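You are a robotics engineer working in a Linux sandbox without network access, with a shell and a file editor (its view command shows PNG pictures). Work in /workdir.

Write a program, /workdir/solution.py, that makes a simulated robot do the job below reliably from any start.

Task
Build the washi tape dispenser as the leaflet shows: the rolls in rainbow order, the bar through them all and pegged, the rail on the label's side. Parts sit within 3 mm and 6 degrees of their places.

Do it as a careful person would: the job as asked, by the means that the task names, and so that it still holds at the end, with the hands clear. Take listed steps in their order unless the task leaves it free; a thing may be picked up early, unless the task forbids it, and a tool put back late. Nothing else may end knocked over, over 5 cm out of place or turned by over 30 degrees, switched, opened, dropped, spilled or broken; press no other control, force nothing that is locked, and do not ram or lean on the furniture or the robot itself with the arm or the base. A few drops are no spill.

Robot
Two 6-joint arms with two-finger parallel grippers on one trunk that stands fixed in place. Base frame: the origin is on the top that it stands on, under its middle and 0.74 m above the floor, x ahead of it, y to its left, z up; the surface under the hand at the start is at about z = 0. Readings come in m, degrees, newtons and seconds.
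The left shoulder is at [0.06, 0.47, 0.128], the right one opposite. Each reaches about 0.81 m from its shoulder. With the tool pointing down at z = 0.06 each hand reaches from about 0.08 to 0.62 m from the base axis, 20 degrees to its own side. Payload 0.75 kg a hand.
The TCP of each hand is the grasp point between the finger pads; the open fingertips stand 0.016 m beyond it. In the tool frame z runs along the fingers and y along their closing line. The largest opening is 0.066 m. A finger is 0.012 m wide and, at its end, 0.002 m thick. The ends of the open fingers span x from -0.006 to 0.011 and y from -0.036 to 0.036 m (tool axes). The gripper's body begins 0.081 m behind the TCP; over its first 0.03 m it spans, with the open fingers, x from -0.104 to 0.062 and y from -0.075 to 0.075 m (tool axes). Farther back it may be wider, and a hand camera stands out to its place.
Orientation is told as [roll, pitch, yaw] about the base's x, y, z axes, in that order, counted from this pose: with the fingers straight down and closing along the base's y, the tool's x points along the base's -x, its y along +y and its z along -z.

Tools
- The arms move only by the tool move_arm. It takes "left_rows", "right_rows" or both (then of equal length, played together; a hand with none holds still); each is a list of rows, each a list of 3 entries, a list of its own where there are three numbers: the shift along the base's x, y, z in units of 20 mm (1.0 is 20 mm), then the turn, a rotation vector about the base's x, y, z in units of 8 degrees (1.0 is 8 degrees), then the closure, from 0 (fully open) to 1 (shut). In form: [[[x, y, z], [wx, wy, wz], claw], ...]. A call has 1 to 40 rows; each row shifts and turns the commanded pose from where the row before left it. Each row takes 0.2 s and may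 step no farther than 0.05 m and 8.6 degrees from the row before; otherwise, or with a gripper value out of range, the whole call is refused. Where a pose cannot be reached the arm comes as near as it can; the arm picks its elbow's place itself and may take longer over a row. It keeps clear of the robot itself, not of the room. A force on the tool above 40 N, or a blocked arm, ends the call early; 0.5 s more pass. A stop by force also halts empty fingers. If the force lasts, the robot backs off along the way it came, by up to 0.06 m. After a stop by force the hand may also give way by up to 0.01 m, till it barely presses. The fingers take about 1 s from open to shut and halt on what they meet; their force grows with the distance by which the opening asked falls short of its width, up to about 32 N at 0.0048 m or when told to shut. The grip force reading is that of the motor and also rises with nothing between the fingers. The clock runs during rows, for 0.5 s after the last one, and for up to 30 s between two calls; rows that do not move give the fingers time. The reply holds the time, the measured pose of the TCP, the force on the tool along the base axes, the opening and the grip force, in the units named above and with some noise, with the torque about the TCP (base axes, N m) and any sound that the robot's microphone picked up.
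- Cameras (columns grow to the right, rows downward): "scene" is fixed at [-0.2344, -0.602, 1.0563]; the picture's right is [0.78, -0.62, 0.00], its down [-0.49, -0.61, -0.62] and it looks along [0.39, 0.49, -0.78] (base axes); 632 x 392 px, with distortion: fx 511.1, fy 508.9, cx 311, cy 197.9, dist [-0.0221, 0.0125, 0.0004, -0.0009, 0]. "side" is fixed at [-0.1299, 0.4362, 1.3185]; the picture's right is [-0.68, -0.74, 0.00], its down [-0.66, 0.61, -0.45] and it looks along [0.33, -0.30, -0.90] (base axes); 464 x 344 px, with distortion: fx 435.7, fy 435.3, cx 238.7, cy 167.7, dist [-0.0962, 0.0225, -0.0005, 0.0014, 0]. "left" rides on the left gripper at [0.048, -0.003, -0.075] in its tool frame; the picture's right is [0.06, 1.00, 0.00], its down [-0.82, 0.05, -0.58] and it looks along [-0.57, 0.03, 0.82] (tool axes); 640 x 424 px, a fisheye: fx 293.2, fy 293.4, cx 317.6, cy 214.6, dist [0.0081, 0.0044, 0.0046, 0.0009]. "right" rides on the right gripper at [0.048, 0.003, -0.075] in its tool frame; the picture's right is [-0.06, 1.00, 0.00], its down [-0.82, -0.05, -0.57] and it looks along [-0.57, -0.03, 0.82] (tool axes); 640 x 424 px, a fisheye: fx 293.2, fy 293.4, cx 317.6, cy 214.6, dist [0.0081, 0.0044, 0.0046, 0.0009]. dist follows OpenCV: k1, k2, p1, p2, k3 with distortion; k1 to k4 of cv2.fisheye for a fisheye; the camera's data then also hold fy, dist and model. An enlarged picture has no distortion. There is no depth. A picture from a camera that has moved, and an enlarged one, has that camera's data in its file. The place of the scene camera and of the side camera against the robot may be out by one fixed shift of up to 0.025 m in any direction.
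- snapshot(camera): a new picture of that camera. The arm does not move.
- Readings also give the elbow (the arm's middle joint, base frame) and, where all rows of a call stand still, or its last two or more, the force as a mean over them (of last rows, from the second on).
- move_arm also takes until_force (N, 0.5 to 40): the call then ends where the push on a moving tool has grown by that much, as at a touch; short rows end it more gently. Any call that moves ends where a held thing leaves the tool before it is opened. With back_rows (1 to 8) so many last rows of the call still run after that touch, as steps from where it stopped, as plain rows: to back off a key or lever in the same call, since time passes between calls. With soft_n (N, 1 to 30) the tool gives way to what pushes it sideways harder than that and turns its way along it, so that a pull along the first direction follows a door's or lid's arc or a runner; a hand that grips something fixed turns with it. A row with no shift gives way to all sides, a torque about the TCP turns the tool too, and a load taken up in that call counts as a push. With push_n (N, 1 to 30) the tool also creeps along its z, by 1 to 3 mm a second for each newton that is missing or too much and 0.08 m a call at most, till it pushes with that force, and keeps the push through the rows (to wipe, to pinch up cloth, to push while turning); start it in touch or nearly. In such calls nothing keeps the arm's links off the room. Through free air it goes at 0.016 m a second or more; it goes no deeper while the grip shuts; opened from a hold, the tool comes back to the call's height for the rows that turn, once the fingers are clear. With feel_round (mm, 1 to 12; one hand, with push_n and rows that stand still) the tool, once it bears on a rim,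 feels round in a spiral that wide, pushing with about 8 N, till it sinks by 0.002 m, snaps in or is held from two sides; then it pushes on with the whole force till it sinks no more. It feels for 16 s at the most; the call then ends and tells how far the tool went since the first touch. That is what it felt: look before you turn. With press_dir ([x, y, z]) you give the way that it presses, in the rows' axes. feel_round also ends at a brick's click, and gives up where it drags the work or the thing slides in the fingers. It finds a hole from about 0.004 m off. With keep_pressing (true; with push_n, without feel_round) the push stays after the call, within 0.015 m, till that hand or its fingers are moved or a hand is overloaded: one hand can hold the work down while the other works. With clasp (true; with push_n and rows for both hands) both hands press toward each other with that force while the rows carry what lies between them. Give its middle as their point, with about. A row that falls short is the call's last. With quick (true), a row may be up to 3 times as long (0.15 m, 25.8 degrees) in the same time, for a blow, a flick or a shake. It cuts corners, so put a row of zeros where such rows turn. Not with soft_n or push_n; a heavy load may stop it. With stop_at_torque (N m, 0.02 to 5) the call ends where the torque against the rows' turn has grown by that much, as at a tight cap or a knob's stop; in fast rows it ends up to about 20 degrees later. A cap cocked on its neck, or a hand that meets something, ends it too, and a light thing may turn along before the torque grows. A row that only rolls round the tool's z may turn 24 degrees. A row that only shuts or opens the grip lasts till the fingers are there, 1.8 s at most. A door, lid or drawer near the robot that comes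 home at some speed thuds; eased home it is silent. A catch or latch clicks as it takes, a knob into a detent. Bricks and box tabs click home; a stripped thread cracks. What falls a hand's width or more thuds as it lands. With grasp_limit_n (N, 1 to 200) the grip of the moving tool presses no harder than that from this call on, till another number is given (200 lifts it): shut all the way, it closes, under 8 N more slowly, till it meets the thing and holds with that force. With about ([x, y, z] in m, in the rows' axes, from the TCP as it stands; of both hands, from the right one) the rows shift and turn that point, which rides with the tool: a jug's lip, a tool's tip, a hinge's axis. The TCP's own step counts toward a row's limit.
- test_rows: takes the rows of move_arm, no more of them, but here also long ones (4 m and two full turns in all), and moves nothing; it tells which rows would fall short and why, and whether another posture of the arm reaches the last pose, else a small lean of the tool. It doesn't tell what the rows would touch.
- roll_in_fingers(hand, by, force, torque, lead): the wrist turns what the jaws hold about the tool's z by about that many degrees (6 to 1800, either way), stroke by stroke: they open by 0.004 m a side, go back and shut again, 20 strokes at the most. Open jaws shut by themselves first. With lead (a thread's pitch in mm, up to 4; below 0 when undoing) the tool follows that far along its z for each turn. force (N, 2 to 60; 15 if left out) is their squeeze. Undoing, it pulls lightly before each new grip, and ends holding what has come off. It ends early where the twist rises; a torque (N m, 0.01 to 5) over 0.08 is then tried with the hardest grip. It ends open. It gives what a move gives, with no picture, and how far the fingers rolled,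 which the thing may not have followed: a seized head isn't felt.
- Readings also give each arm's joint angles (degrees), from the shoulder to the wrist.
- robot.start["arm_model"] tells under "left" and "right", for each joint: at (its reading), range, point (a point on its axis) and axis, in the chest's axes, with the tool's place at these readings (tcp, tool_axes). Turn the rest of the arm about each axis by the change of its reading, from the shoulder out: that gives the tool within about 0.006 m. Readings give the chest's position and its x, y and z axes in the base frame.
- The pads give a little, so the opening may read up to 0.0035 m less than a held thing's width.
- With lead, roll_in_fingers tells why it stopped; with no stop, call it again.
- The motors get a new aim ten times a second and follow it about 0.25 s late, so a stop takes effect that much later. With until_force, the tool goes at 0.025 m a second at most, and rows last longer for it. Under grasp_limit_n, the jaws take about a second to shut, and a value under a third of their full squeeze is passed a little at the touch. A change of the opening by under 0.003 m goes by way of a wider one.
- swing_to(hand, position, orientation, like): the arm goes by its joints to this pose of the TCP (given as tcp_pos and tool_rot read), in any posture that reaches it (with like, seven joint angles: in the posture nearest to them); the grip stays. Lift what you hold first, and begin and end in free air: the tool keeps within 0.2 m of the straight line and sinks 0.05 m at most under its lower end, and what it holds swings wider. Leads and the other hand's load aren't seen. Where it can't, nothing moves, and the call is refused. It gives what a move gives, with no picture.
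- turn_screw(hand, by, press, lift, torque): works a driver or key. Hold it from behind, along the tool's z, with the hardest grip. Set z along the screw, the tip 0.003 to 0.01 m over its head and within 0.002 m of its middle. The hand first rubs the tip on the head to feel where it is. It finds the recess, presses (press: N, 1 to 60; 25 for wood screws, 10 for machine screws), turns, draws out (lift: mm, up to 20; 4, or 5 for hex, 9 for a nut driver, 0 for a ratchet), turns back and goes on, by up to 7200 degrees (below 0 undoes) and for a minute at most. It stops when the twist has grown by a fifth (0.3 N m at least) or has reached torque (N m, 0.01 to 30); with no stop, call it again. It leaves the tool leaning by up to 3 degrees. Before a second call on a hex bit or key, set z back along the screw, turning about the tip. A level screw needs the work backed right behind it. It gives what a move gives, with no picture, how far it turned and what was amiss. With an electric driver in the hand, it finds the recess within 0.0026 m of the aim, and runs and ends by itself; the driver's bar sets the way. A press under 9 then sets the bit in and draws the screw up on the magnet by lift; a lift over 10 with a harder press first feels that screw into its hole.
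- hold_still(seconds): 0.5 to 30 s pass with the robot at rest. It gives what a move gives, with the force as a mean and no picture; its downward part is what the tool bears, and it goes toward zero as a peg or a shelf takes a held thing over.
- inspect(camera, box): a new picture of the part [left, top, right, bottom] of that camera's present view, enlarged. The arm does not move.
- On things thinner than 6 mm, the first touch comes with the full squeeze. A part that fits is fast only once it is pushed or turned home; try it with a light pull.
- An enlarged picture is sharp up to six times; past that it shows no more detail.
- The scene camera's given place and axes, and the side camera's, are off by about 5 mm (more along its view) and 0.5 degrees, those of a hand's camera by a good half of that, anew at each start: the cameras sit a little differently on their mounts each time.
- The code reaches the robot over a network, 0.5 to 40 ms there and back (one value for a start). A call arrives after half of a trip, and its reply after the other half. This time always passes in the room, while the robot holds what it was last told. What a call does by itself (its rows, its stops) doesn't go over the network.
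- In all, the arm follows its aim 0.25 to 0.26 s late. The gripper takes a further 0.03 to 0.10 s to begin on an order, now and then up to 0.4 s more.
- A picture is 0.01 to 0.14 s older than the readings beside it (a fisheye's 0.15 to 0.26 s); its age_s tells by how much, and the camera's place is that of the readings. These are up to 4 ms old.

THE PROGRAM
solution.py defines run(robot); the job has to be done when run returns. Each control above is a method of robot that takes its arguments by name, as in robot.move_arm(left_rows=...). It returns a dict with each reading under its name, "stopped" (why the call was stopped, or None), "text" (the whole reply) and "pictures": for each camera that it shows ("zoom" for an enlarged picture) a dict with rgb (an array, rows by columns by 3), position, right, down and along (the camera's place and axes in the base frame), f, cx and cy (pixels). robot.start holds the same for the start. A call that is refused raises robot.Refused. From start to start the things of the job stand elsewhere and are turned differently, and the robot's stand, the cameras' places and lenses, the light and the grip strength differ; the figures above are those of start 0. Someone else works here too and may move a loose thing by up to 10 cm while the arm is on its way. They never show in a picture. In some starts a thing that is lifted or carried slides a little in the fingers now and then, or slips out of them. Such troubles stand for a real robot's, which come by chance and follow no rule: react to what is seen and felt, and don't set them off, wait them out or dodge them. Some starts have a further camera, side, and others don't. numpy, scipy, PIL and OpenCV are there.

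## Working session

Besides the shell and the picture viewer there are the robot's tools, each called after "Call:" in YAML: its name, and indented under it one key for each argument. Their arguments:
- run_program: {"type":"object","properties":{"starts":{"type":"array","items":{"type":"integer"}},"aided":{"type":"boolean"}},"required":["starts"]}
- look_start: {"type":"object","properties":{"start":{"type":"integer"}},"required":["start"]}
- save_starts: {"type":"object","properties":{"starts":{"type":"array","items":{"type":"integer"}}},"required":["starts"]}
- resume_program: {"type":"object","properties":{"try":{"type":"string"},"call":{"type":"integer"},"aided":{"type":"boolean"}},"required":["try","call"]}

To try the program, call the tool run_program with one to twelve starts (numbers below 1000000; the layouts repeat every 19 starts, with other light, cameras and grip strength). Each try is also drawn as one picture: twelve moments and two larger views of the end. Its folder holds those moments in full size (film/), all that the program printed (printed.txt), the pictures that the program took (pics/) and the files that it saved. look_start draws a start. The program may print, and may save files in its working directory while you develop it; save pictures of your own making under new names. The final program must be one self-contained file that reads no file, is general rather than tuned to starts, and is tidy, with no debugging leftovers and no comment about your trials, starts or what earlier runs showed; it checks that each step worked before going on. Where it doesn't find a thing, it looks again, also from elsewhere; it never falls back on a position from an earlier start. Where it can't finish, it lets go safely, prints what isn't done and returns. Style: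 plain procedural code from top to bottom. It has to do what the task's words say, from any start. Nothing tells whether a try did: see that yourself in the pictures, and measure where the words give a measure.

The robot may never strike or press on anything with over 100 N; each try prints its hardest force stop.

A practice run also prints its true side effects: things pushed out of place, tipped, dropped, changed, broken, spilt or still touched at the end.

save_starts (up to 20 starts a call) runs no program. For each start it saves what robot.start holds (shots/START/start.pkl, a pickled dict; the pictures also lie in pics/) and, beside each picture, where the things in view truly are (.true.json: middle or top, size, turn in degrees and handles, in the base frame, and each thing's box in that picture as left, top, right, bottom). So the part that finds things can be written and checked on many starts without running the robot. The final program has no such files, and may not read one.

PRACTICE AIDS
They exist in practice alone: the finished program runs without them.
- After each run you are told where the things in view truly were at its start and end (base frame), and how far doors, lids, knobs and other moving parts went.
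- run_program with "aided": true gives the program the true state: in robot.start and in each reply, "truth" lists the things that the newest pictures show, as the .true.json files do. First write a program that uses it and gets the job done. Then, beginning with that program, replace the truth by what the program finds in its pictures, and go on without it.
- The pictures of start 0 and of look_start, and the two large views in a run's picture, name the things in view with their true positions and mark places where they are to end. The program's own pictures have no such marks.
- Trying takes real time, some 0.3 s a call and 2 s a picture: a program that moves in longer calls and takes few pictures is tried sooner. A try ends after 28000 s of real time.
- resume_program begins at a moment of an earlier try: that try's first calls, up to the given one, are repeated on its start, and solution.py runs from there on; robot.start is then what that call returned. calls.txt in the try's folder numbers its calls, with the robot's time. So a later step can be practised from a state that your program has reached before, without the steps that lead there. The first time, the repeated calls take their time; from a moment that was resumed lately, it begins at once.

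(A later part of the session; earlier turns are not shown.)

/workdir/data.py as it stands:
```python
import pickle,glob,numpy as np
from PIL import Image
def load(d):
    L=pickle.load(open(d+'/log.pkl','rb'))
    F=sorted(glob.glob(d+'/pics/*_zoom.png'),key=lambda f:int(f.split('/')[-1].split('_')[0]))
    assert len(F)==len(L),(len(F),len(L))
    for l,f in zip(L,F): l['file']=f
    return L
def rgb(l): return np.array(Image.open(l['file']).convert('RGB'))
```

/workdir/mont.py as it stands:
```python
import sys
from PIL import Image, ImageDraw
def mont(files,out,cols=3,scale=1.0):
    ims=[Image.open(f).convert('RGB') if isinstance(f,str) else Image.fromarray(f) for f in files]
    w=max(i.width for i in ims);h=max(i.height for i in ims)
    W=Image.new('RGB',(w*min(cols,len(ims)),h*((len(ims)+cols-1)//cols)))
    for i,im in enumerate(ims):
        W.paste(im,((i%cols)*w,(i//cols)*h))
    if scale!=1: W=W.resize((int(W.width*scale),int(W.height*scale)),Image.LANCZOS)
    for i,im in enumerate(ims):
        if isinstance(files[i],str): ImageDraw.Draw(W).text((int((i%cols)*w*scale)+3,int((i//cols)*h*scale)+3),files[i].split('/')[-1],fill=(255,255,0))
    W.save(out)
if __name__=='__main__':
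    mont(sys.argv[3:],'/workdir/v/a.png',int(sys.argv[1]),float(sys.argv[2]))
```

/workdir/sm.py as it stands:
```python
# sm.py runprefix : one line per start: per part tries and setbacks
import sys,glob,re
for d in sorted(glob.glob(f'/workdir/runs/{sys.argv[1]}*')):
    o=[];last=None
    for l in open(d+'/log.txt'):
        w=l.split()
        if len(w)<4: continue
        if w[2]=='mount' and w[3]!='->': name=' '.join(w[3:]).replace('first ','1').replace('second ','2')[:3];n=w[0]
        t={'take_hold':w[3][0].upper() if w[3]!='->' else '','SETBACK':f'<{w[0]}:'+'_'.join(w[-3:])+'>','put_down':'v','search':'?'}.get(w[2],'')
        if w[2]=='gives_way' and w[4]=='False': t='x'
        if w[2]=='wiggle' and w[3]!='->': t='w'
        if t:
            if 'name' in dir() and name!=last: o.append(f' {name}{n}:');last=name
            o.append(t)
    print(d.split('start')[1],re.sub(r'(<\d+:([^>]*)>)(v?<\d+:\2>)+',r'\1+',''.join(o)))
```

```bash
cd /workdir && cat src/j_skill.py
```

```text
# ---------------------------------------------------------------- taking, handing over and fitting parts

GROPES = [(0, 0)] * 3 + [(0, 1), (0, -1), (0, 0), (1, 0), (-1, 0), (0, 0)]


def level_spin(job, thing):
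    """Gives a round thing that lies on its side a level y axis, so that its grips close level."""
    T = world(thing)
    if thing.is_round and abs(T[2, 2]) < 0.98:
        turn_over(job, thing, turn(Z, np.arctan2(T[2, 1], T[2, 0]) / DEG))


def sight(job, arm, thing, neighbours=False):
    """Corrects the pose of a thing before the fingers by a new view; says whether it showed."""
    views = views_of(job, [arm], apply(world(arm.tool), 40 * Z), 90 if neighbours else 70)
    shown = any(map(is_good, tracks(job, views, thing)))
    for each in found_things(job) if shown and neighbours else []:
        if each is not thing and clearance([(each.shape, world(each))], [(thing.shape, world(thing))], 45) < 45:
            tracks(job, views, each)
    return shown


def in_fingers(job, arm, thing, grip):
    """Enters a thing as held; the fingers have pressed it square to their closing line."""
    off = step_of(inverse(world(arm.tool) @ PADS) @ world(thing) @ grip.T @ PADS) * [1, 0, 1, 0, 1, 0]
    pads = world(arm.tool) @ PADS
    put_frame(job, thing, arm.tool, pads @ nudge(off) @ inverse(grip.T @ PADS))
    loosen(job, thing, doubt_in(pads, thing, (1.5, 0.4, 1.5), (2.5, 3, 1.5)))
    arm.held, arm.grip = thing, grip


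def holds(arm):
    return abs(arm.width + 1 - arm.grip.width) < min(4.5, 0.6 * arm.grip.width)


def take_hold(job, arm, thing, grip):
    """Closes a hand on a thing that lies somewhere or that the other hand offers."""
    def goal(back=0.0):
        return world(thing) @ grip.T @ shift(z=-back)

    points = apply(inverse(grip.T @ PADS), thing.shape.points)
    near, offered = 14 - points[np.abs(points[:, 0]) < 15, 2].min(), other_arm(job, arm).held
    arm.claw = 0.0
    travel(job, arm, joints_to(arm, goal(STANDOFF)))
    for back in (near, 1.5):
        if not sight(job, arm, thing, neighbours=back == near and not offered):
            if offered:
                thing.known = False
                raise Setback(f'the {arm.side} hand does not see the {thing.name}')
            lose(job, thing)
        if not offered and clearance(fingers_at(goal(), opening_for(grip)), obstacles(job, thing)) < -0.5:
            raise Setback(f'there is no room for that grip on the {thing.name}')
        arm.way_out, arm.claw = goal(STANDOFF), 1 - opening_for(grip) / OPENING
        if back < near:
            settle(job, arm, goal(near), goal(near)[:3, 3], 3, 2.5)
        slide(job, arm, goal(back))
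    settle(job, arm, goal(), apply(goal(), PADS[:3, 3]), 0.8 if grip.width < 14 else 1.2, 1.5)
    set_fingers(job, arm, 0)
    arm.grip = grip
    if not holds(arm):
        thing.known, thing.astray = False, thing.is_part
        raise Setback(f'the {arm.side} hand missed the {thing.name}')
    in_fingers(job, arm, thing, grip)


def back_out(job, arm):
    goal, arm.way_out = arm.way_out, None
    if goal is not None:
        slide(job, arm, goal)


def let_go(job, arm):
    """Opens a hand just enough and draws it back."""
    arm.held, arm.way_out = None, world(arm.tool) @ shift(z=-STANDOFF)
    set_fingers(job, arm, opening_for(arm.grip))
    back_out(job, arm)


def check_hold(job, arm):
    """Sees how a part lies in a hand, for it may have slid. Says whether it showed."""
    part, shown = arm.held, sight(job, arm, arm.held)
    if not holds(arm) and not shown:
        raise Setback(f'the {part.name} is not in the {arm.side} hand')
    if not shown:
        loosen(job, part, doubt_in(world(arm.tool) @ PADS, part, (6, 0.5, 6), (3, 20, 3)))
    return shown or sight(job, arm, part)


def pick_up(job, step):
    """Lifts a part from where it lies; one that is already threaded is only taken hold of."""
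    part, threaded = step.part, is_threaded(step)
    level_spin(job, part)
    if threaded:
        arm, grip = first_grip(job, part, np.zeros((1, 1, 1)), along_base(step, -step.way * short_of(step)))
    else:
        arm, grip = first_grip(job, part, grip_values(job, step), Z * LIFT)
    go_home(job, other_arm(job, arm))
    take_hold(job, arm, part, grip)
    arm.way_out = None if threaded else shift(z=LIFT) @ world(arm.tool)
    back_out(job, arm)


def present_grip(arm):
    return Record(T=inverse(arm.held.T), width=arm.grip.width, cost=0)


def put_down(job, arm):
    part, T = arm.held, resting_place(job, arm)
    go_home(job, other_arm(job, arm))
    travel(job, arm, joints_to(arm, shift(z=LIFT) @ T @ inverse(part.T)))
    slide(job, arm, T @ inverse(part.T), free=False)
    miss_thing(job, part)
    let_go(job, arm)


def hand_over(job, step, giver):
    """Passes a part to the other hand; if that would lead nowhere, lays it down to be taken anew."""
    taker = other_arm(job, giver)
    plan = next_handover(job, step.part, giver, present_grip(giver), grip_values(job, step)[:2])
    if plan is None:
        put_down(job, giver)
        return
    go_home(job, taker)
    travel(job, giver, plan[1])
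    check_hold(job, giver)
    take_hold(job, taker, step.part, plan[0])
    let_go(job, giver)


def seat_of(step):
    """A part's seat in the room. Where it goes into loose parts, the seat follows their marks."""
    T = world(step.base) @ step.part.seat
    marks = [apply(world(thing), point) for thing, point in step.marks]
    if marks:
        T = pose(rotation(np.cross(T[:3, 0], unit(marks[-1] - marks[0]))) @ T[:3, :3], np.mean(marks, 0))
    return T


def along_base(step, vector):
    return world(step.base)[:3, :3] @ vector


def tool_for(step, out, aside=0 * X):
    """The tool pose that has the held part so many mm short of its seat, with its leading end set aside.
    A part that is far through its first opening is swung about that."""
    T = shift(*along_base(step, step.way * out)) @ seat_of(step) @ inverse(step.part.T)
    depth, pivot = step.gates[0] - out, mouth_of(step, step.gates[0])
    if depth < 40:
        return shift(*along_base(step, aside)) @ T
    return pose(rotation(along_base(step, np.cross(aside, step.way)) / depth), pivot) @ shift(*-pivot) @ T


def mouth_of(step, out):
    """Where the part's leading end is when the part is so far short of its seat."""
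    return seat_of(step)[:3, 3] + along_base(step, step.way * (out - step.nose))


def nearest_same(step):
    """Of the turns that leave a part alike, the one that brings its axes nearest to its seat's."""
    T = inverse(seat_of(step)) @ world(step.part)
    return max(step.part.same, key=lambda same: np.trace(T @ same))


def off_seat(step):
    """The step from a part's seat to where it is; a round part's spin doesn't count."""
    off = step_of(inverse(seat_of(step)) @ world(step.part) @ nearest_same(step))
    return off * (1, 1, 1, 1, 1, not step.part.is_round)


def short_of(step):
    """How far a part has still to go along its way in, at the corner that lags most."""
    off = off_seat(step)
    return ((off[:3] + np.cross(off[3:], step.part.shape.points)) @ step.part.seat[:3, :3].T @ step.way).max()


def is_seated(step):
    off = off_seat(step)
    return step.part.found and np.linalg.norm(off[:3]) < 2.6 and np.linalg.norm(off[3:]) < 5.5 * DEG


def is_threaded(step):
    """Whether a part that goes in level is so far in that it would lie there by itself."""
    off = step.part.seat[:3, :3] @ off_seat(step)[:3]
    return not step.way[2] and np.linalg.norm(off[1:]) < 12 and abs(off[0]) < step.gates[0] - step.nose


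def watch(job, step, arms):
    """Corrects the poses of a part and of what it goes into by new views; says whether the part showed."""
    views = views_of(job, arms, mouth_of(step, step.gates[0] + 12), 80 + 15 * len(step.marks[1:]))
    follow_base(job, views, step.base)
    if arms[0].held:
        loosen(job, step.part, doubt_in(world(arms[0].tool) @ PADS, step.part, 0, (0, 2, 0)))
    return any(map(is_good, tracks(job, views, step.part)))


def post_watcher(job, step, arm):
    """Brings the idle hand to a new place from which its camera sees the part go in. Returns the arms that watch."""
    tools = [tool_for(step, out) for out in np.linspace(0, step.start, 5)] + [tool_for(step, 0) @ shift(z=-STANDOFF)]
    points = apply(tool_for(step, step.gates[0] + 5) @ step.part.T, step.part.shape.points)
    points = points[np.linalg.norm(points - mouth_of(step, step.gates[0]), axis=1) < 45]
    points = [points[::len(points) // 24 + 1], *(apply(world(thing), at) + circle(5, 4, 12) for thing, at in step.marks)]
    point = viewpoint(job, free_arms(job), np.vstack(points), [along_base(step, side) for side in step.sides], 150,
                      step.eyes[-2:], [body for T in tools for body in body_of(arm, joints_to(arm, T))[:4]])
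    if point is None:
        return [arm]
    travel(job, point.arm, point.q)
    step.eyes.append(world(point.arm.camera)[:3, 3])
    return [arm, point.arm]


def line_up(job, step, arms, out, aside):
    """Holds the part still and in line, so far short of its seat. If it doesn't show, looks from elsewhere."""
    for _ in range(2):
        if not watch(job, step, arms):
            arms[:] = post_watcher(job, step, arms[0])
            if not (check_hold(job, arms[0]) and watch(job, step, arms)):
                step.part.known = False
                raise Setback(f'the {step.part.name} does not show in the hand')
        mouth = mouth_of(step, max(out, step.gates[0]))
        if not settle(job, arms[0], tool_for(step, out, aside), mouth, step.mm, step.degrees):
            break


def across(step, a, b):
    """A vector across the way in, in the base's axes."""
    return np.roll((0, a, b), np.argmax(np.abs(step.way)))


def wiggle(job, step, arm, out, aside):
    """Keeps pushing and circles a little, so that a part that hangs on a bevel slips in."""
    rounds = [2.5 * np.sin(t) * across(step, np.cos(6 * t), np.sin(6 * t)) for t in np.linspace(0, np.pi, 19)]
    follow(job, (arm, [joints_to(arm, tool_for(step, out, aside + each)) for each in rounds]), free=False)


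def gives_way(job, step, arms, out, aside):
    """Pushes the part on, to so far short of its seat; says whether it went along."""
    slide(job, arms[0], tool_for(step, out, aside), 4, free=False)
    if short_of(step) > out + 5:
        wiggle(job, step, arms[0], out, aside)
    return watch(job, step, arms) and short_of(step) < out + 5.3


def pass_gate(job, step, arms, gate):
    """Guides the part's leading end through an opening, and home after the last one. Where it meets the rim,
    tries again, watched from elsewhere and then a little aside."""
    pushes = [out for out in [gate - 9] if out > step.end + 4] + [step.end] * (gate == step.gates[-1])
    for attempt, grope in enumerate(GROPES):
        aside = step.grope * across(step, *grope)
        slide(job, arms[0], tool_for(step, gate + 5, aside), 6)
        if attempt % 3 == 2:
            arms[:] = post_watcher(job, step, arms[0])
        line_up(job, step, arms, gate + 5, aside)
        if all(gives_way(job, step, arms, out, aside) for out in pushes):
            return
    raise Setback(f'the {step.part.name} does not go in')


def set_out(job, step, arm):
    """Carries a part to where its way in begins. Returns the arms that watch."""
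    above = joints_to(arm, np.array([shift(z=z) @ tool_for(step, step.start) for z in (25, 12, 0)]))
    travel(job, arm, above[np.argmin(np.minimum(posture_costs(above) + (0, 5, 10), (99, 98, 97)))])
    arms = post_watcher(job, step, arm)
    watch(job, step, arms)
    slide(job, arm, tool_for(step, step.start))
    arm.way_out = tool_for(step, step.start)
    settle(job, arm, arm.way_out, mouth_of(step, step.start), step.mm + 1, step.degrees + 1)
    return arms


def leave(job, step, arm, T):
    """Lets go of a part on the base, where it is to come to rest at the pose T."""
    put_frame(job, step.part, step.base, T)
    loosen(job, step.part, spread(1.5, np.degrees(1.2 / step.part.shape.radius)))
    let_go(job, arm)


def fit_in(job, step, arm):
    """Carries a part to its place, guides it in and lets go. A threaded part is never drawn back."""
    go_home(job, other_arm(job, arm))
    try:
        arms = post_watcher(job, step, arm) if is_threaded(step) else set_out(job, step, arm)
        for gate in step.gates:
            if short_of(step) > gate - 6:
                pass_gate(job, step, arms, gate)
        if is_threaded(step):
            settle(job, arm, tool_for(step, 0), world(arm.tool)[:3, 3], (0.7, 0.7, 2), 2)
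    except Setback:
        if is_threaded(step):
            step.part.known = True
            leave(job, step, arm, world(step.part))
        raise
    step.part.known = False
    leave(job, step, arm, seat_of(step))
    step.part.known = watch(job, step, arms) and (is_seated(step) or is_threaded(step))


def carry_on(job, step, arm):
    """Takes a held part one move nearer to its place: in, to the other hand or back onto the table."""
    part = step.part
    if not is_threaded(step):
        if not check_hold(job, arm) and not part.known:
            return put_down(job, arm)
        options = cheapest(placing_costs(job, step, [present_grip(arm)])[:, arm.number], 1)
        if not options:
            return hand_over(job, step, arm)
        step.way = step.ways[options[0][0]]
        turn_over(job, part, inverse(part.same[options[0][1]]))
    return fit_in(job, step, arm)


def mount(job, step):
    """Does one step of the leaflet, from whatever state its part is in."""
    part = step.part
    get_to_know(job, step.base)
    for _ in range(8):
        if len(free_arms(job)) == 2:
            get_to_know(job, part)
            turn_over(job, part, nearest_same(step))
            if is_seated(step):
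                attach(job, part, step.base)
                return
            pick_up(job, step)
        carry_on(job, step, next(arm for arm in job.arms if arm.held))
    raise Setback(f'no hand gets the {part.name} in')


def recover(job):
    """After a setback: sees what the hands still hold and takes them out of the way."""
    for arm in job.arms:
        if arm.held and not holds(arm):
            miss_thing(job, arm.held)
            arm.held = None
        if not arm.held and arm.claw == 1:
            set_fingers(job, arm, max(arm.width + 8, opening_for(arm.grip)))
        back_out(job, arm)
    for arm in sorted(job.arms, key=lambda arm: bool(arm.held)):
        go_home(job, arm)
```

```bash
cd /workdir && cat exp/dbg.py exp/rec.py && cat lg.sh vw.py tr.py && ./py sm.py 017
```

```text
import traceback
np.set_printoptions(precision=1,suppress=True,linewidth=220)
DBG=Record(job=None,log=None,states=None,depth=0,quiet=0)
def log(*a):
    j=DBG.job;print(f"{j.robot.n:4d} {j.reading['clock']:5.0f}"+' '*DBG.depth,*a,file=DBG.log,flush=True)
def s6(v): return np.r_[v[:3],v[3:]/DEG]
def snap(job):
    ix={id(f):k for k,f in enumerate(job.frames)}
    return np.float32(job.cov),[{k:(ix.get(id(v)) if k in('parent','held') else v) for k,v in vars(f).items() if k in('T','parent','held','q','offset','width','table','found','known','astray','drag','grip','claw')} for f in job.frames],job.fixtures.get('leaflet',(0,None))[1]
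def hook(name,before=None,after=None):
    f=globals()[name]
    def g(*a,**k):
        if before: log(name,before(*a,**k))
        DBG.depth+=1;t=time.process_time()
        try: r=f(*a,**k)
        except Setback as e:
            if not hasattr(e,'told'): e.told=1;log('SETBACK',e)
            raise
        finally: DBG.depth-=1
        m=after(r,*a,**k) if after else None
        t=time.process_time()-t
        if m is not None: log(name,'->',m,'[%.0fs]'%t if t>3 else '')
        return r
    globals()[name]=g
def _job(r,robot):
    DBG.job=r;DBG.log=open('log.txt','w');DBG.states=open('states.pkl','wb')
def _view(v,job,arm,*a,**k):
    v.n=job.robot.n;pickle.dump((v.n,snap(job)),DBG.states);DBG.states.flush()
_tracks=tracks
def tracks(job,views,thing):
    fits=[];o=[]
    for v in views:
        recall(job,v);A=relative(job,thing,v.arm.camera)[0];f=_tracks(job,[v],thing);fits+=f
        o.append(f'{v.arm.side[0]}{v.n}:'+('s%.2f c%.2f L%.0f d%.1f/%.1f'%(f[0].support,f[0].colour,f[0].length,*gap(A,f[0].T)) if f else '-'))
    if len(views)<5 and not (DBG.quiet and thing.name!='base' and all(map(is_good,fits))): log('see',thing.name,*o)
    return fits
_follow_base=follow_base
def follow_base(*a):
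    DBG.quiet=1
    try: _follow_base(*a)
    finally: DBG.quiet=0
hook('wiggle',lambda j,s,*a:'%.1f'%short_of(s),lambda r,j,s,*a:'%.1f'%short_of(s))
def gtxt(g): return f'pad{apply(g.T,PADS[:3,3])} z{g.T[:3,2]} y{g.T[:3,1]}'
def err(arm,goal,point):
    T=world(arm.tool);return np.r_[apply(T@inverse(goal),point)-point,rotvec(T[:3,:3]@goal[:3,:3].T)/DEG]
hook('make_job',after=_job);hook('take_view',after=_view)
hook('mount',lambda job,s:s.part.name,lambda r,job,s:f'DONE {s.part.name} {s6(off_seat(s))}')
hook('find',after=lambda r,job,v,t:f'{t.name} {world(t)[:3,3]} z{world(t)[:3,2]}' if r else f'{t.name} NO')
hook('choose_twin',after=lambda r,job,v,t:None if r else f'{t.name} UNSURE')
hook('take_hold',lambda job,a,t,g:f'{a.side} {t.name} {gtxt(g)} q{joints_to(a,world(t)@g.T)/DEG}',lambda r,job,a,t,g:f'width {a.width:.1f}')
hook('check_hold',after=lambda r,job,a:f'w{a.width:.1f} off{s6(step_of(inverse(PADS)@a.held.T@a.grip.T@PADS))}')
hook('settle',after=lambda r,job,a,g,p,*x,**k:f'{err(a,g,p)}' if r else None)
hook('slide',after=lambda r,job,a,g,*x,**k:f'{err(a,g,g[:3,3])}')
hook('watch',after=lambda r,job,s,*a:f'{s6(off_seat(s))}')
hook('fit_in',lambda job,s,a:f'{a.side} {gtxt(present_grip(a))} q{joints_to(a,tool_for(s,0))/DEG}')
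hook('grip_values',after=lambda r,*a:r.min(2).ravel());hook('first_grip',after=lambda r,*a:'');hook('search',lambda j,t:t.name)
hook('put_down',lambda j,a:a.side);hook('base_shift',after=lambda r,*a:r and f'{s6(step_of(inverse(r[2][0])@r[2][-1]))}');hook('pass_gate',lambda j,s,a,g:g)
hook('post_watcher',after=lambda r,job,s,a:apply(inverse(world(s.base)),s.eyes[-1])-s.part.seat[:3,3] if len(r)>1 else 'NONE');hook('gives_way',after=lambda r,job,s,a,out,aside:f'{r} {out} {short_of(s):.1f} {aside}');hook('look_over',lambda *a:'',lambda r,job,S:'\n'+'\n'.join(f'{DBG.job.robot.n} 0 {s.part.name} {s.part.known} {s6(off_seat(s))}' for s in S))
_run=run
def run(robot):
    try: _run(Recorder(robot))
    except Exception: print(traceback.format_exc()[-700:])


import pickle, time
class Recorder:
    """logs every call and reply (without pixels) for replay"""
    def __init__(s,robot):
        s.robot=robot;s.start=robot.start;s.Refused=robot.Refused;s.f=open('calls.pkl','wb');s.n=0;s.truth={}
        s.dump('start',{},robot.start)
    def dump(s,name,kw,r):
        pickle.dump((name,kw,{k:({c:{a:b for a,b in p.items() if a!='rgb'} for c,p in v.items()} if k=='pictures' else v) for k,v in r.items()}),s.f);s.f.flush()
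    def __getattr__(s,name):
        def call(**kw):
            r=getattr(s.robot,name)(**kw);s.n+=1;s.dump(name,kw,r);s.last=r;return r
        return call
#!/bin/sh
# lg.sh run from to [exclude-regex]
awk -v a=$2 -v b=$3 '$1>=a && $1<=b' runs/*$1/log.txt | grep -Ev "${4:-^$}" | sed -E 's/ +/ /g; s/\[ /[/g; s/ \]/]/g' | cut -d' ' -f2,4- | cut -c1-170
# vw.py run n n n ... : pictures with the tracked edges;  n:x,y,half crops
from dev import *
import os
os.system('rm -f /workdir/v/a.png');ims=[];cols=3;size=440
for a in sys.argv[1:]:
    if 'start' in a: R=Run(a);continue
    if a[0]=='c': cols=int(a[1:]);continue
    if a[0]=='s': size=int(a[1:]);continue
    raw=a[0]=='r';prior=a[0]=='p';n,*c=a.lstrip('rp').split(':');job,v=R.at(int(n))
    if not prior:
        for th in sorted(found_things(job),key=lambda t:-t.shape.radius):
            if 'holder' not in th.name and 'rest' not in th.name: track(job,v,th)
    x,y,h=map(int,c[0].split(',')) if c else (320,320,320);k=size/2/h
    im=draw_edges(job,v,[] if raw else None,k);ims.append(cv2.getRectSubPix(im,(size,size),(x*k,y*k)))
mont(ims,'/workdir/v/a.png',cols)
# tr.py run name a b : truth of a thing over calls
from dev import *
R=Run(sys.argv[1]);last={}
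for i in range(int(sys.argv[3]),int(sys.argv[4])+1):
    for t in R.C[i][2].get('truth') or []:
        if any(k in t['name'] for k in sys.argv[2].split(',')):
            s=f"{t['name']} {np.array(t['centre'])*1000} { {k:v for k,v in t.items() if k in ('turn','yaw','tilt','turn_deg')} }"
            if s not in last: print(i,s)
            last[s]=1
19 R 1ch49:LR 2ch129:Lw red178:R ora218:LR yel277:R gre321:LR blu385:R vio426:LR bar487:R 1pe568:Lv?LR 2pe665:Lv?Lv?Lv?Lv?Lv?Lv?Lv?Lv<916:second_peg_in>?L<964:in_the_hand>v?RL rai1058:R
22  1ch33:L 2ch83:Lw red132:R ora179:L yel219:Rwx gre274:L blu310:R vio360:L bar421:R 1pe501:Lv?Lv?<567:the_first_peg>+
26  1ch33:L 2ch82:Lv?R red163:LR ora224:LR yel286:R gre328:LR blu387:LR vio445:LR 1ch511:R<524:where_it_was>? bar538:Rwxwxwxwxwxxwxwxwx<751:not_go_in>R 1pe795:Lv?Lv<845:first_peg_down>+
28  1ch33:LR 2ch101:LR red173:R ora215:LR yel284:R gre326:R blu370:R vio412:LR bar479:LRxxxwxxwxwxwxw 1pe725:RLR 2pe812:LR rai881:Rwxwxwxw
29  rai983:R 1ch48:LR 2ch116:Lwxwxwxwxwx red264:L ora304:LR yel367:R gre413:Lwx blu478:L vio523:LR bar586:RL 1pe707:RLRLR 2pe843:LR rai903:Rxwxwxwxwxwxwxwxwx<1104:not_go_in>w 1pe1141:<1147:the_first_peg>+
31  1pe1149:R 1ch49:LR 2ch123:L red172:R ora215:L yel259:R gre309:LR blu371:R vio409:Lw bar453:Rwxxwxwxwxwxwxwx 1pe662:Rv?LR 2pe755:LRLRLR rai895:R
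35  1ch33:L 2ch83:L red131:L ora178:LR yel236:L gre272:LR blu336:LR vio399:<405:where_it_was>?LRv?Lv?Lv?R bar578:R 1pe654:R 2pe709:L rai757:Rwx
36  1ch33:L 2ch88:L red132:L ora183:Lv?R yel262:R gre304:L blu350:L vio401:L bar453:R<474:left_the_tool>?Rw 1pe556:LR 2pe629:<630:out_of_reach>LR rai702:R<722:left_the_tool>?<736:at_the_rail>+
```

```bash
cd /workdir && cat dev.py ed.py pushes.py build.sh; ls
```

```text
import glob,sys,pickle,time
import os
for f in sorted(glob.glob('/workdir/%s/*.py'%os.environ.get('SRC','src'))): exec(compile(open(f).read(),f,'exec'))
from PIL import Image
from mont import mont
from data import load,rgb
np.set_printoptions(precision=2,suppress=True,linewidth=200)
def draw_edges(job,view,things=None,scale=1,crop=None,gain=1):
    im=cv2.resize(np.uint8(np.clip(view.rgb*gain,0,255)),None,fx=scale,fy=scale,interpolation=cv2.INTER_CUBIC)
    for th in things if things is not None else found_things(job):
        e=visible_edges(view,th,relative(job,th,view.arm.camera)[0],blockers_of(job,view,th) if th.at is not None else [])
        for u,s in zip(e.pixels,e.outline): cv2.circle(im,tuple(np.round(((u+.5)*scale-.5)*16).astype(int).tolist()),10,(255,0,255) if s else (0,255,255),-1,cv2.LINE_AA,4)
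    return im
def old_job(d):
    n=int(d.split('start')[1]);start=pickle.load(open(f'/workdir/shots/{n}/start.pkl','rb'))
    job=make_job(Record(start=start));L=[l for l in load(d) if l['cam'] in('left','right')];V=[]
    for l in L:
        for a in job.arms: a.q=joints_for(a,read_pose(l['read'],a.side))
        v=make_view(job,job.arms[l['cam']=='right'],dict(l['pic'],rgb=rgb(l)));v.l=l;V.append(v)
    for a in job.arms: a.table=table_tone([v for v in V if v.arm is a])
    return job,V
def old_attend(job,v):
    for a,q in zip(job.arms,v.joints): set_joints(job,a,q);a.width=1000*v.l['read'][a.side+'_gripper_width']
def calls(d):
    out=[];f=open(d+'/calls.pkl','rb')
    while True:
        try: out.append(pickle.load(f))
        except Exception: return out
def picfile(d,C,i): return sorted(glob.glob(d+'/pics/*_zoom.png'),key=lambda f:int(f.split('/')[-1].split('_')[0]))[sum(c[0]=='inspect' for c in C[:i])]
def picture(d,C,i): return dict(C[i][2]['pictures']['zoom'],rgb=np.array(Image.open(picfile(d,C,i)).convert('RGB')))
def survey_job(d):
    C=calls(d);job=make_job(Record(start=C[0][2]));V=[];job.truth={}
    for i,(n,kw,r) in enumerate(C):
        if len(V)>19: break
        if n=='move_arm': take_reading(job,r)
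        if n=='inspect':
            V.append(make_view(job,job.arms[kw['camera']=='right'],picture(d,C,i)));V[-1].reading=job.reading;V[-1].n=i
        for t in r.get('truth') or []: job.truth[t['name'],tuple(t['centre'])]=t
    for a in job.arms: a.table=table_tone([v for v in V[:16] if v.arm is a])
    return job,V
TN={'roll':'dotted tape roll','holder':None,'bar':'spindle bar','cheek':'end cheek','rail':'notched rail','base':'dispenser base','rest':None,'peg':'lock peg','leaflet':None}
def truth_of(truths,th):
    name=TN[th.name.split()[-1]] or th.name;p=apply(world(th),th.shape.middle)
    c=[t for t in truths if t['name']==name]
    if not c: return None,None
    t=min(c,key=lambda t:np.linalg.norm(np.array(t['centre'])*1000-p));return t,p-np.array(t['centre'])*1000
def snap(job):
    ix={id(f):k for k,f in enumerate(job.frames)}
    return np.float32(job.cov),[{k:(ix.get(id(v)) if k in('parent','held') else v) for k,v in vars(f).items() if k in('T','parent','held','q','offset','width','table','found','known','astray','sag','grip','claw')} for f in job.frames],job.fixtures.get('leaflet',(0,None))[1]
def s6(v): return np.r_[v[:3],v[3:]/DEG]
def unsnap(job,st):
    job.cov=np.float64(st[0]);job.cov+=1e-6*np.diag(np.diag(job.cov))
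    for f,d in zip(job.frames,st[1]): vars(f).update({k:(None if v is None else job.frames[v]) if k in('parent','held') else v for k,v in d.items()})
    if st[2] is not None: job.fixtures['leaflet']=(LEAFLET,st[2])
class Run:
    def __init__(s,d):
        s.d=d=sorted(glob.glob(f'/workdir/runs/*{d}'))[-1];s.C=calls(d);s.S={};f=open(d+'/states.pkl','rb')
        while True:
            try: n,st=pickle.load(f);s.S[n]=st
            except Exception: break
        s.job=make_job(Record(start=s.C[0][2]))
    def at(s,n):
        unsnap(s.job,s.S[n]);s.job.reading=[c[2] for c in s.C[:n] if c[0]!='inspect'][-1]
        return s.job,make_view(s.job,s.job.arms[s.C[n][1]['camera']=='right'],picture(s.d,s.C,n))
import re,glob
def _f(key):
    return glob.glob(f'/workdir/src/{key}*.py')[0]
def sub(key,old,new):
    p=_f(key);s=open(p).read();assert s.count(old)==1,(s.count(old),old);open(p,'w').write(s.replace(old,new))
def put(text,key=None,after=None):
    """replaces (or adds) each top-level def in text"""
    for part in re.split(r'\n\n\n(?=def )',text.strip('\n')):
        name=re.match(r'def (\w+)',part).group(1)
        for p in sorted(glob.glob('/workdir/src/*.py')):
            s=open(p).read();m=re.search(r'^def %s\(.*?(?=\n\n\n|\n*\Z)'%name,s,re.S|re.M)
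            if m: open(p,'w').write(s[:m.start()]+part+s[m.end():]);break
        else:
            for p in sorted(glob.glob('/workdir/src/*.py')) if after else []:
                s=open(p).read();m=re.search(r'^def %s\(.*?(?=\n\n\n|\n*\Z)'%after,s,re.S|re.M)
                if m: open(p,'w').write(s[:m.end()]+'\n\n\n'+part+s[m.end():]);break
            else: open(_f(key),'a').write('\n\n'+part+'\n')
        after=name
def drop(*names):
    for name in names:
        for p in sorted(glob.glob('/workdir/src/*.py')):
            s=open(p).read();m=re.search(r'\n\n\ndef %s\(.*?(?=\n\n\n|\n*\Z)'%name,s,re.S)
            if m: open(p,'w').write(s[:m.start()]+s[m.end():]);break
        else: assert 0,name
def show(*names):
    s=''.join(open(p).read() for p in sorted(glob.glob('/workdir/src/*.py')))
    for name in names: print(re.search(r'^def %s\(.*?(?=\n\n\n|\n*\Z)'%name,s,re.S|re.M).group(0)+'\n')
if __name__=='__main__':
    import sys;show(*sys.argv[1:])
# pushes.py runglob part : believed nose offsets after first pushes
import sys,glob,re,numpy as np
nose={'cheek':28,'roll':0,'peg':14,'rail':10,'bar':0}[sys.argv[2]];O={'True':[],'False':[]}
for d in sorted(glob.glob(f'/workdir/runs/{sys.argv[1]}*')):
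    name=''
    for l in open(d+'/log.txt'):
        w=l.split()
        if len(w)<4: continue
        if w[2]=='mount' and w[3]!='->': name=' '.join(w[3:])
        if w[2]=='watch': o=np.array(re.search(r'\[(.*?)\]',l).group(1).split(),float)
        if w[2]=='gives_way' and sys.argv[2] in name:
            O[w[4]].append(f"{d.split('start')[1]}{name[0]}({o[0]-nose*np.radians(o[4]):.1f} {o[1]+nose*np.radians(o[3]):.1f} {o[2]:.1f} y{o[5]:.1f} {w[5]}>{w[6]})")
for k,v in O.items(): print(k,len(v),*v)
#!/bin/sh
# build.sh [extra files]: concatenates the sources
cd /workdir; cat src/*.py "$@" > solution.py
alltruth.py
build.sh
calib.py
data.py
dev.py
e1.py
e2.py
ed.py
exp
jfit.py
jfit2.py
jfit3.py
jfit4.py
jfit5.py
jfit6.py
jq.py
lg.sh
lint.py
mont.py
old
pics
plot.py
pushes.py
py
runs
shots
sm.py
solution.py
src
src_016
src_017
start0
t_bar.py
t_fing.py
t_fing2.py
t_lab.py
t_mv.py
t_plan.py
t_str.py
t_sur.py
tr.py
v
vw.py
```

```bash
cd /workdir && ./lg.sh 017_start29 903 1010 'slide|see base'; echo; ./py pushes.py 017 rail
```

```text
903 see second peg r902:s0.93 c0.89 L28 d0.0/0.1 l903:s0.93 c0.85 L38 d0.1/0.5
903 watch -> [-0.3 -0.3 -0.4 0.5 -0.2 0.] 
903 mount -> DONE second peg [-0.3 -0.3 -0.4 0.5 -0.2 0.] [6s]
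903 mount rail
906 see rail r906:s0.93 c0.98 L257 d0.6/0.2
909 see rail r909:s0.94 c0.97 L281 d0.2/0.1
909 grip_values -> [0.9 0.3 4.3 4.9 8.9 8.3] 
909 first_grip -> 
910 take_hold right rail pad[-25. 0. 1.] z[0. 0. -1.] y[0. -1. 0.] q[30.3 9. 123.2 0.3 48.5 148.5]
913 see rail r913:s0.93 c0.99 L220 d0.7/0.3
913 see bar rest r913:s0.83 c0.55 L360 d1.8/0.1
916 see rail r916:s0.93 c0.93 L190 d0.1/0.3
918 settle -> [-0. -0.3 -0.6 -0.1 0.5 0.4] 
919 take_hold -> width 2.6 
922 see rail r922:s0.91 c0.72 L158 d1.3/1.7
922 check_hold -> w2.6 off[-0.5 0.1 -1.7 0.8 2. 0.2] 
922 fit_in right pad[24.6 -0.1 -0.7] z[0. 0. -1.] y[-0. 1. 0.] q[73.1 20.8 96.8 2.1 61.4 -29.]
924 post_watcher -> [102.3 -158. 154.4] 
927 see rail r926:s0.87 c0.65 L161 d3.8/3.4 l927:s0.91 c0.99 L203 d5.8/5.8
927 watch -> [2. 0.7 58.7 -0.2 -1.9 0.5] 
928 pass_gate 8
932 see rail r931:s0.88 c0.85 L154 d1.5/2.2 l932:s0.93 c0.97 L211 d2.1/2.4
932 watch -> [-1.2 0. 13.1 0.2 0.2 -0.4] 
940 settle -> [0.3 -0.2 0.1 -0.2 -0.8 -0.1] 
943 see rail r942:s0.89 c0.84 L155 d1.0/1.3 l943:s0.93 c0.98 L218 d1.4/1.9
943 watch -> [-0.3 -0.3 13.1 -0.6 0.3 0.1] 
945 settle -> [0.1 0.1 0.3 0. -0.6 -0.3] 
949 see rail r948:s0.85 c0.80 L150 d2.0/4.6 l949:s0.94 c0.97 L86 d0.4/0.9
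949 watch -> [0.8 -0.1 3.2 -0.3 3.9 -0.1] 
949 gives_way -> False -3 8.6 [0. 0. 0.] 
953 see rail r952:s0.88 c0.77 L148 d0.9/1.3 l953:s0.94 c0.99 L208 d1.1/1.5
953 watch -> [1.3 -0.5 12.2 0.2 0.9 -0.] 
954 settle -> [0.4 0. -0.3 -0.5 -0.1 -0.] 
957 see rail r956:s0.84 c0.76 L147 d0.8/1.3 l957:s0.93 c0.99 L208 d1.0/1.7
957 watch -> [-0.1 -0.2 12.4 0. 0.6 0.1] 
958 wiggle 6.8
959 wiggle -> 2.0 
962 see rail r961:s0.87 c0.76 L148 d2.0/4.8 l962:s0.94 c0.98 L95 d0.3/0.8
962 watch -> [1.1 0. 3.6 -1.1 3.7 -0.2] 
962 gives_way -> False -3 8.8 [0. 0. 0.] 
964 post_watcher -> [298. 9.5 244.6] 
967 see rail r966:s0.85 c0.77 L151 d1.3/1.6 l967:s0.83 c0.79 L94 d0.9/0.4
967 watch -> [-1.6 0.3 13.8 -0.3 1.7 -0.2] 
970 settle -> [0.5 -0.2 0.8 -0.8 0.3 -0.1] 
973 see rail r972:s0.86 c0.73 L149 d1.5/1.3 l973:s0.90 c0.84 L97 d0.6/0.6
973 watch -> [0.2 -0.3 15.7 0.2 1.8 -0.3] 
977 settle -> [-0. -0.1 -0. 0. -0.3 -0.1] 
978 wiggle 7.3
979 wiggle -> 7.1 
982 see rail r981:s0.84 c0.62 L139 d3.0/5.0 l982:s0.93 c0.87 L108 d0.6/0.4
982 watch -> [3.2 -0.4 7.9 -0.9 3.1 -0.2] 
982 gives_way -> False -3 12.2 [0. 0. 0.] 
986 see rail r985:s0.85 c0.53 L139 d1.8/1.8 l986:s0.90 c0.87 L102 d5.2/4.8
986 watch -> [1.8 0.7 9.6 0.7 -2.3 -0.1] 
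990 settle -> [0.1 -0. 0.4 0.6 0.2 0.] 
993 see rail r992:s0.88 c0.64 L139 d2.7/4.2 l993:s0.90 c0.88 L104 d4.6/4.6
993 watch -> [-1.7 0.4 12.6 -0.5 -0.7 -0.1] 
995 settle -> [0.1 0.2 0.5 0.1 0. 0.1] 
996 wiggle 6.2
997 wiggle -> 5.0 
1307 rail r999:s0.86 c0.69 L142 d1.7/3.1 l1000:s0.90 c0.94 L113 d1.3/1.6
1307 -> [4.1 0.1 4.1 -0.4 0.6 0.2] 
1307 -> False -3 5.0 [0. 0.6 0.] 
1310 rail r1003:s0.86 c0.64 L141 d1.6/1.9 l1004:s0.84 c0.77 L107 d1.3/1.0
1310 -> [-0.8 0.1 15.2 0. 1.2 -0.2] 
1311 -> [0.3 -0.1 0.8 -0.5 -0.6 -0.3] 
1312 rail r1007:s0.79 c0.51 L136 d1.8/1.9 l1008:s0.84 c0.83 L109 d0.9/0.6
1312 -> [0.2 -1. 16.1 -0.7 2. -0.3] 
1314 -> [0.4 0.4 -0.2 -0.6 0.1 -0.1] 
1315 4.9

True 5 19r(1.1 -0.4 -1.0 y0.0 -3>-0.9) 28r(0.2 0.9 -0.9 y-0.0 -3>-0.9) 29r(1.1 0.7 -1.1 y0.1 -3>-0.8) 31r(-0.1 0.6 -1.0 y0.1 -3>-0.3) 35r(1.5 0.4 -1.2 y0.2 -3>-0.8)
False 13 28r(0.1 1.0 5.1 y0.1 -3>7.2) 28r(-0.8 0.8 1.5 y-0.1 -3>4.4) 28r(-1.6 0.9 3.5 y-0.1 -3>3.9) 29r(0.1 -0.2 3.2 y-0.1 -3>8.6) 29r(0.5 -0.2 3.6 y-0.2 -3>8.8) 29r(2.7 -0.6 7.9 y-0.2 -3>12.2) 29r(4.0 0.0 4.1 y0.2 -3>5.0) 29r(0.9 -0.8 7.5 y0.1 -3>16.8) 29r(5.5 -0.9 9.0 y-0.0 -3>13.0) 29r(3.7 -0.6 3.0 y0.2 -3>4.3) 29r(2.8 -1.5 5.2 y-0.1 -3>7.7) 29r(2.2 -0.7 3.9 y0.6 -3>4.3) 35r(3.5 1.0 9.8 y-0.0 -3>12.9)
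```

```bash
cd /workdir && ./py vw.py 017_start29 942 943 948 949 961 962 c3 s520 && ./py tr.py 017_start29 'rail' 925 1010
```

```text
925 notched rail [ 164. -130.  123.] {'yaw': 98.0, 'tilt': 2}
928 notched rail [ 165. -132.   98.] {'yaw': 97.0, 'tilt': 0}
929 notched rail [ 165. -132.   77.] {'yaw': 97.0, 'tilt': 0}
933 notched rail [ 165. -131.   76.] {'yaw': 98.0, 'tilt': 0}
934 notched rail [ 166. -130.   76.] {'yaw': 97.0, 'tilt': 1}
935 notched rail [ 165. -130.   76.] {'yaw': 98.0, 'tilt': 1}
936 notched rail [ 165. -132.   76.] {'yaw': 97.0, 'tilt': 0}
939 notched rail [ 164. -129.   76.] {'yaw': 97.0, 'tilt': 1}
940 notched rail [ 165. -131.   77.] {'yaw': 97.0, 'tilt': 1}
944 notched rail [ 165. -132.   77.] {'yaw': 97.0, 'tilt': 1}
945 notched rail [ 164. -131.   77.] {'yaw': 97.0, 'tilt': 1}
946 notched rail [ 165. -129.   67.] {'yaw': 97.0, 'tilt': 4}
950 notched rail [ 165. -130.   76.] {'yaw': 97.0, 'tilt': 1}
954 notched rail [ 165. -131.   76.] {'yaw': 97.0, 'tilt': 0}
958 notched rail [ 165. -127.   72.] {'yaw': 97.0, 'tilt': 4}
959 notched rail [ 165. -130.   67.] {'yaw': 97.0, 'tilt': 4}
965 notched rail [ 165. -133.   76.] {'yaw': 97.0, 'tilt': 0}
970 notched rail [ 166. -131.   76.] {'yaw': 97.0, 'tilt': 1}
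974 notched rail [ 166. -132.   73.] {'yaw': 97.0, 'tilt': 2}
975 notched rail [ 165. -130.   73.] {'yaw': 98.0, 'tilt': 3}
976 notched rail [ 166. -132.   73.] {'yaw': 97.0, 'tilt': 3}
977 notched rail [ 165. -131.   73.] {'yaw': 98.0, 'tilt': 3}
978 notched rail [ 165. -127.   68.] {'yaw': 98.0, 'tilt': 0}
979 notched rail [ 166. -127.   68.] {'yaw': 97.0, 'tilt': 0}
983 notched rail [ 165. -131.   72.] {'yaw': 98.0, 'tilt': 3}
987 notched rail [ 167. -133.   76.] {'yaw': 97.0, 'tilt': 1}
988 notched rail [ 164. -133.   76.] {'yaw': 98.0, 'tilt': 1}
990 notched rail [ 165. -133.   76.] {'yaw': 98.0, 'tilt': 1}
994 notched rail [ 165. -131.   77.] {'yaw': 98.0, 'tilt': 1}
996 notched rail [ 164. -126.   69.] {'yaw': 97.0, 'tilt': 2}
1005 notched rail [ 167. -131.   76.] {'yaw': 97.0, 'tilt': 1}
1006 notched rail [ 166. -131.   76.] {'yaw': 98.0, 'tilt': 1}
1009 notched rail [ 166. -130.   73.] {'yaw': 98.0, 'tilt': 2}
1010 notched rail [ 166. -126.   67.] {'yaw': 98.0, 'tilt': 4}
```

View /workdir/v/a.png

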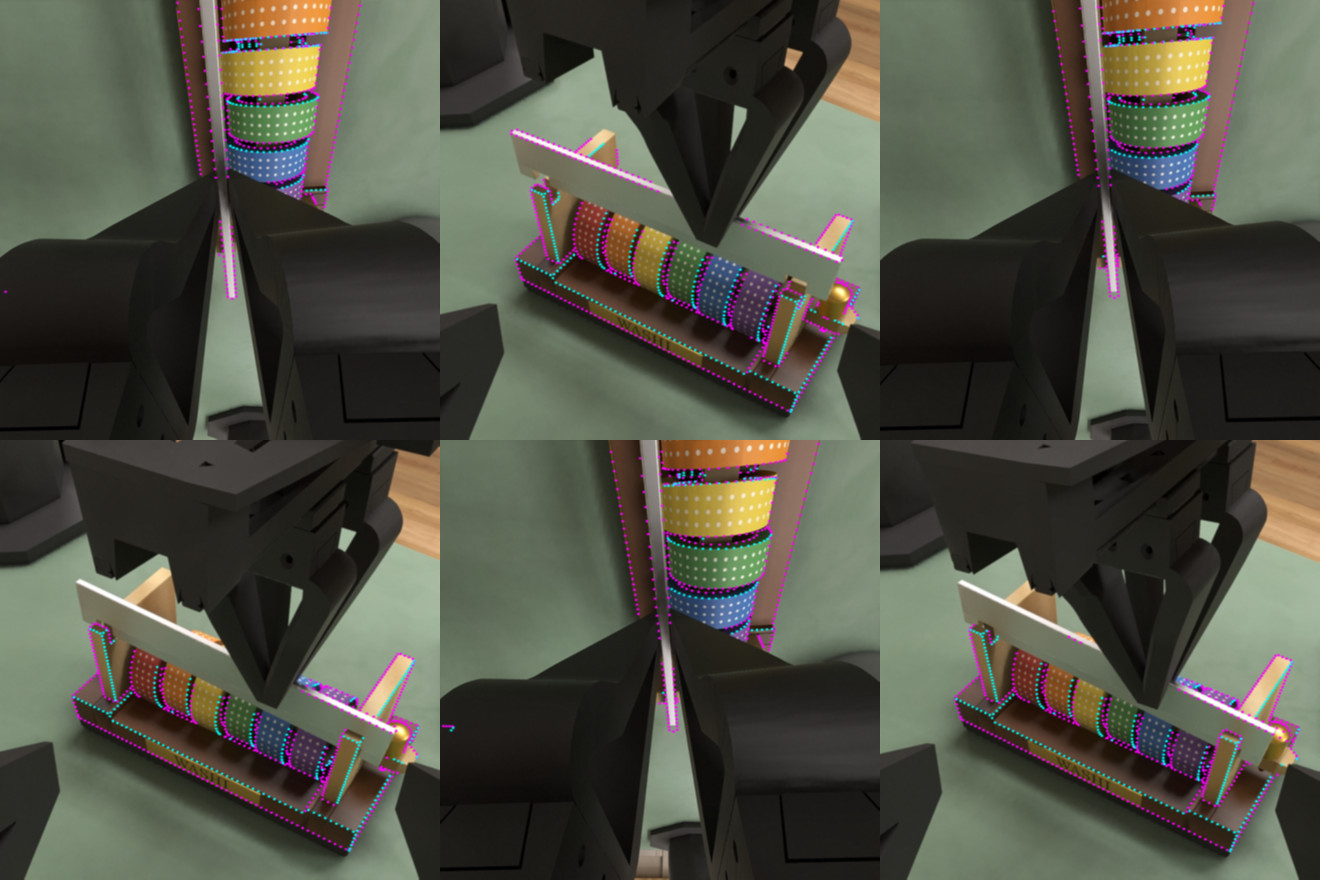

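```bash
cd /workdir && ./py vw.py 017_start29 r943:150,250,60 r949:150,270,60 r962:150,270,60 943:150,250,60 949:150,270,60 r943:520,410,60 c3 s440
```

```text
(no output)
```

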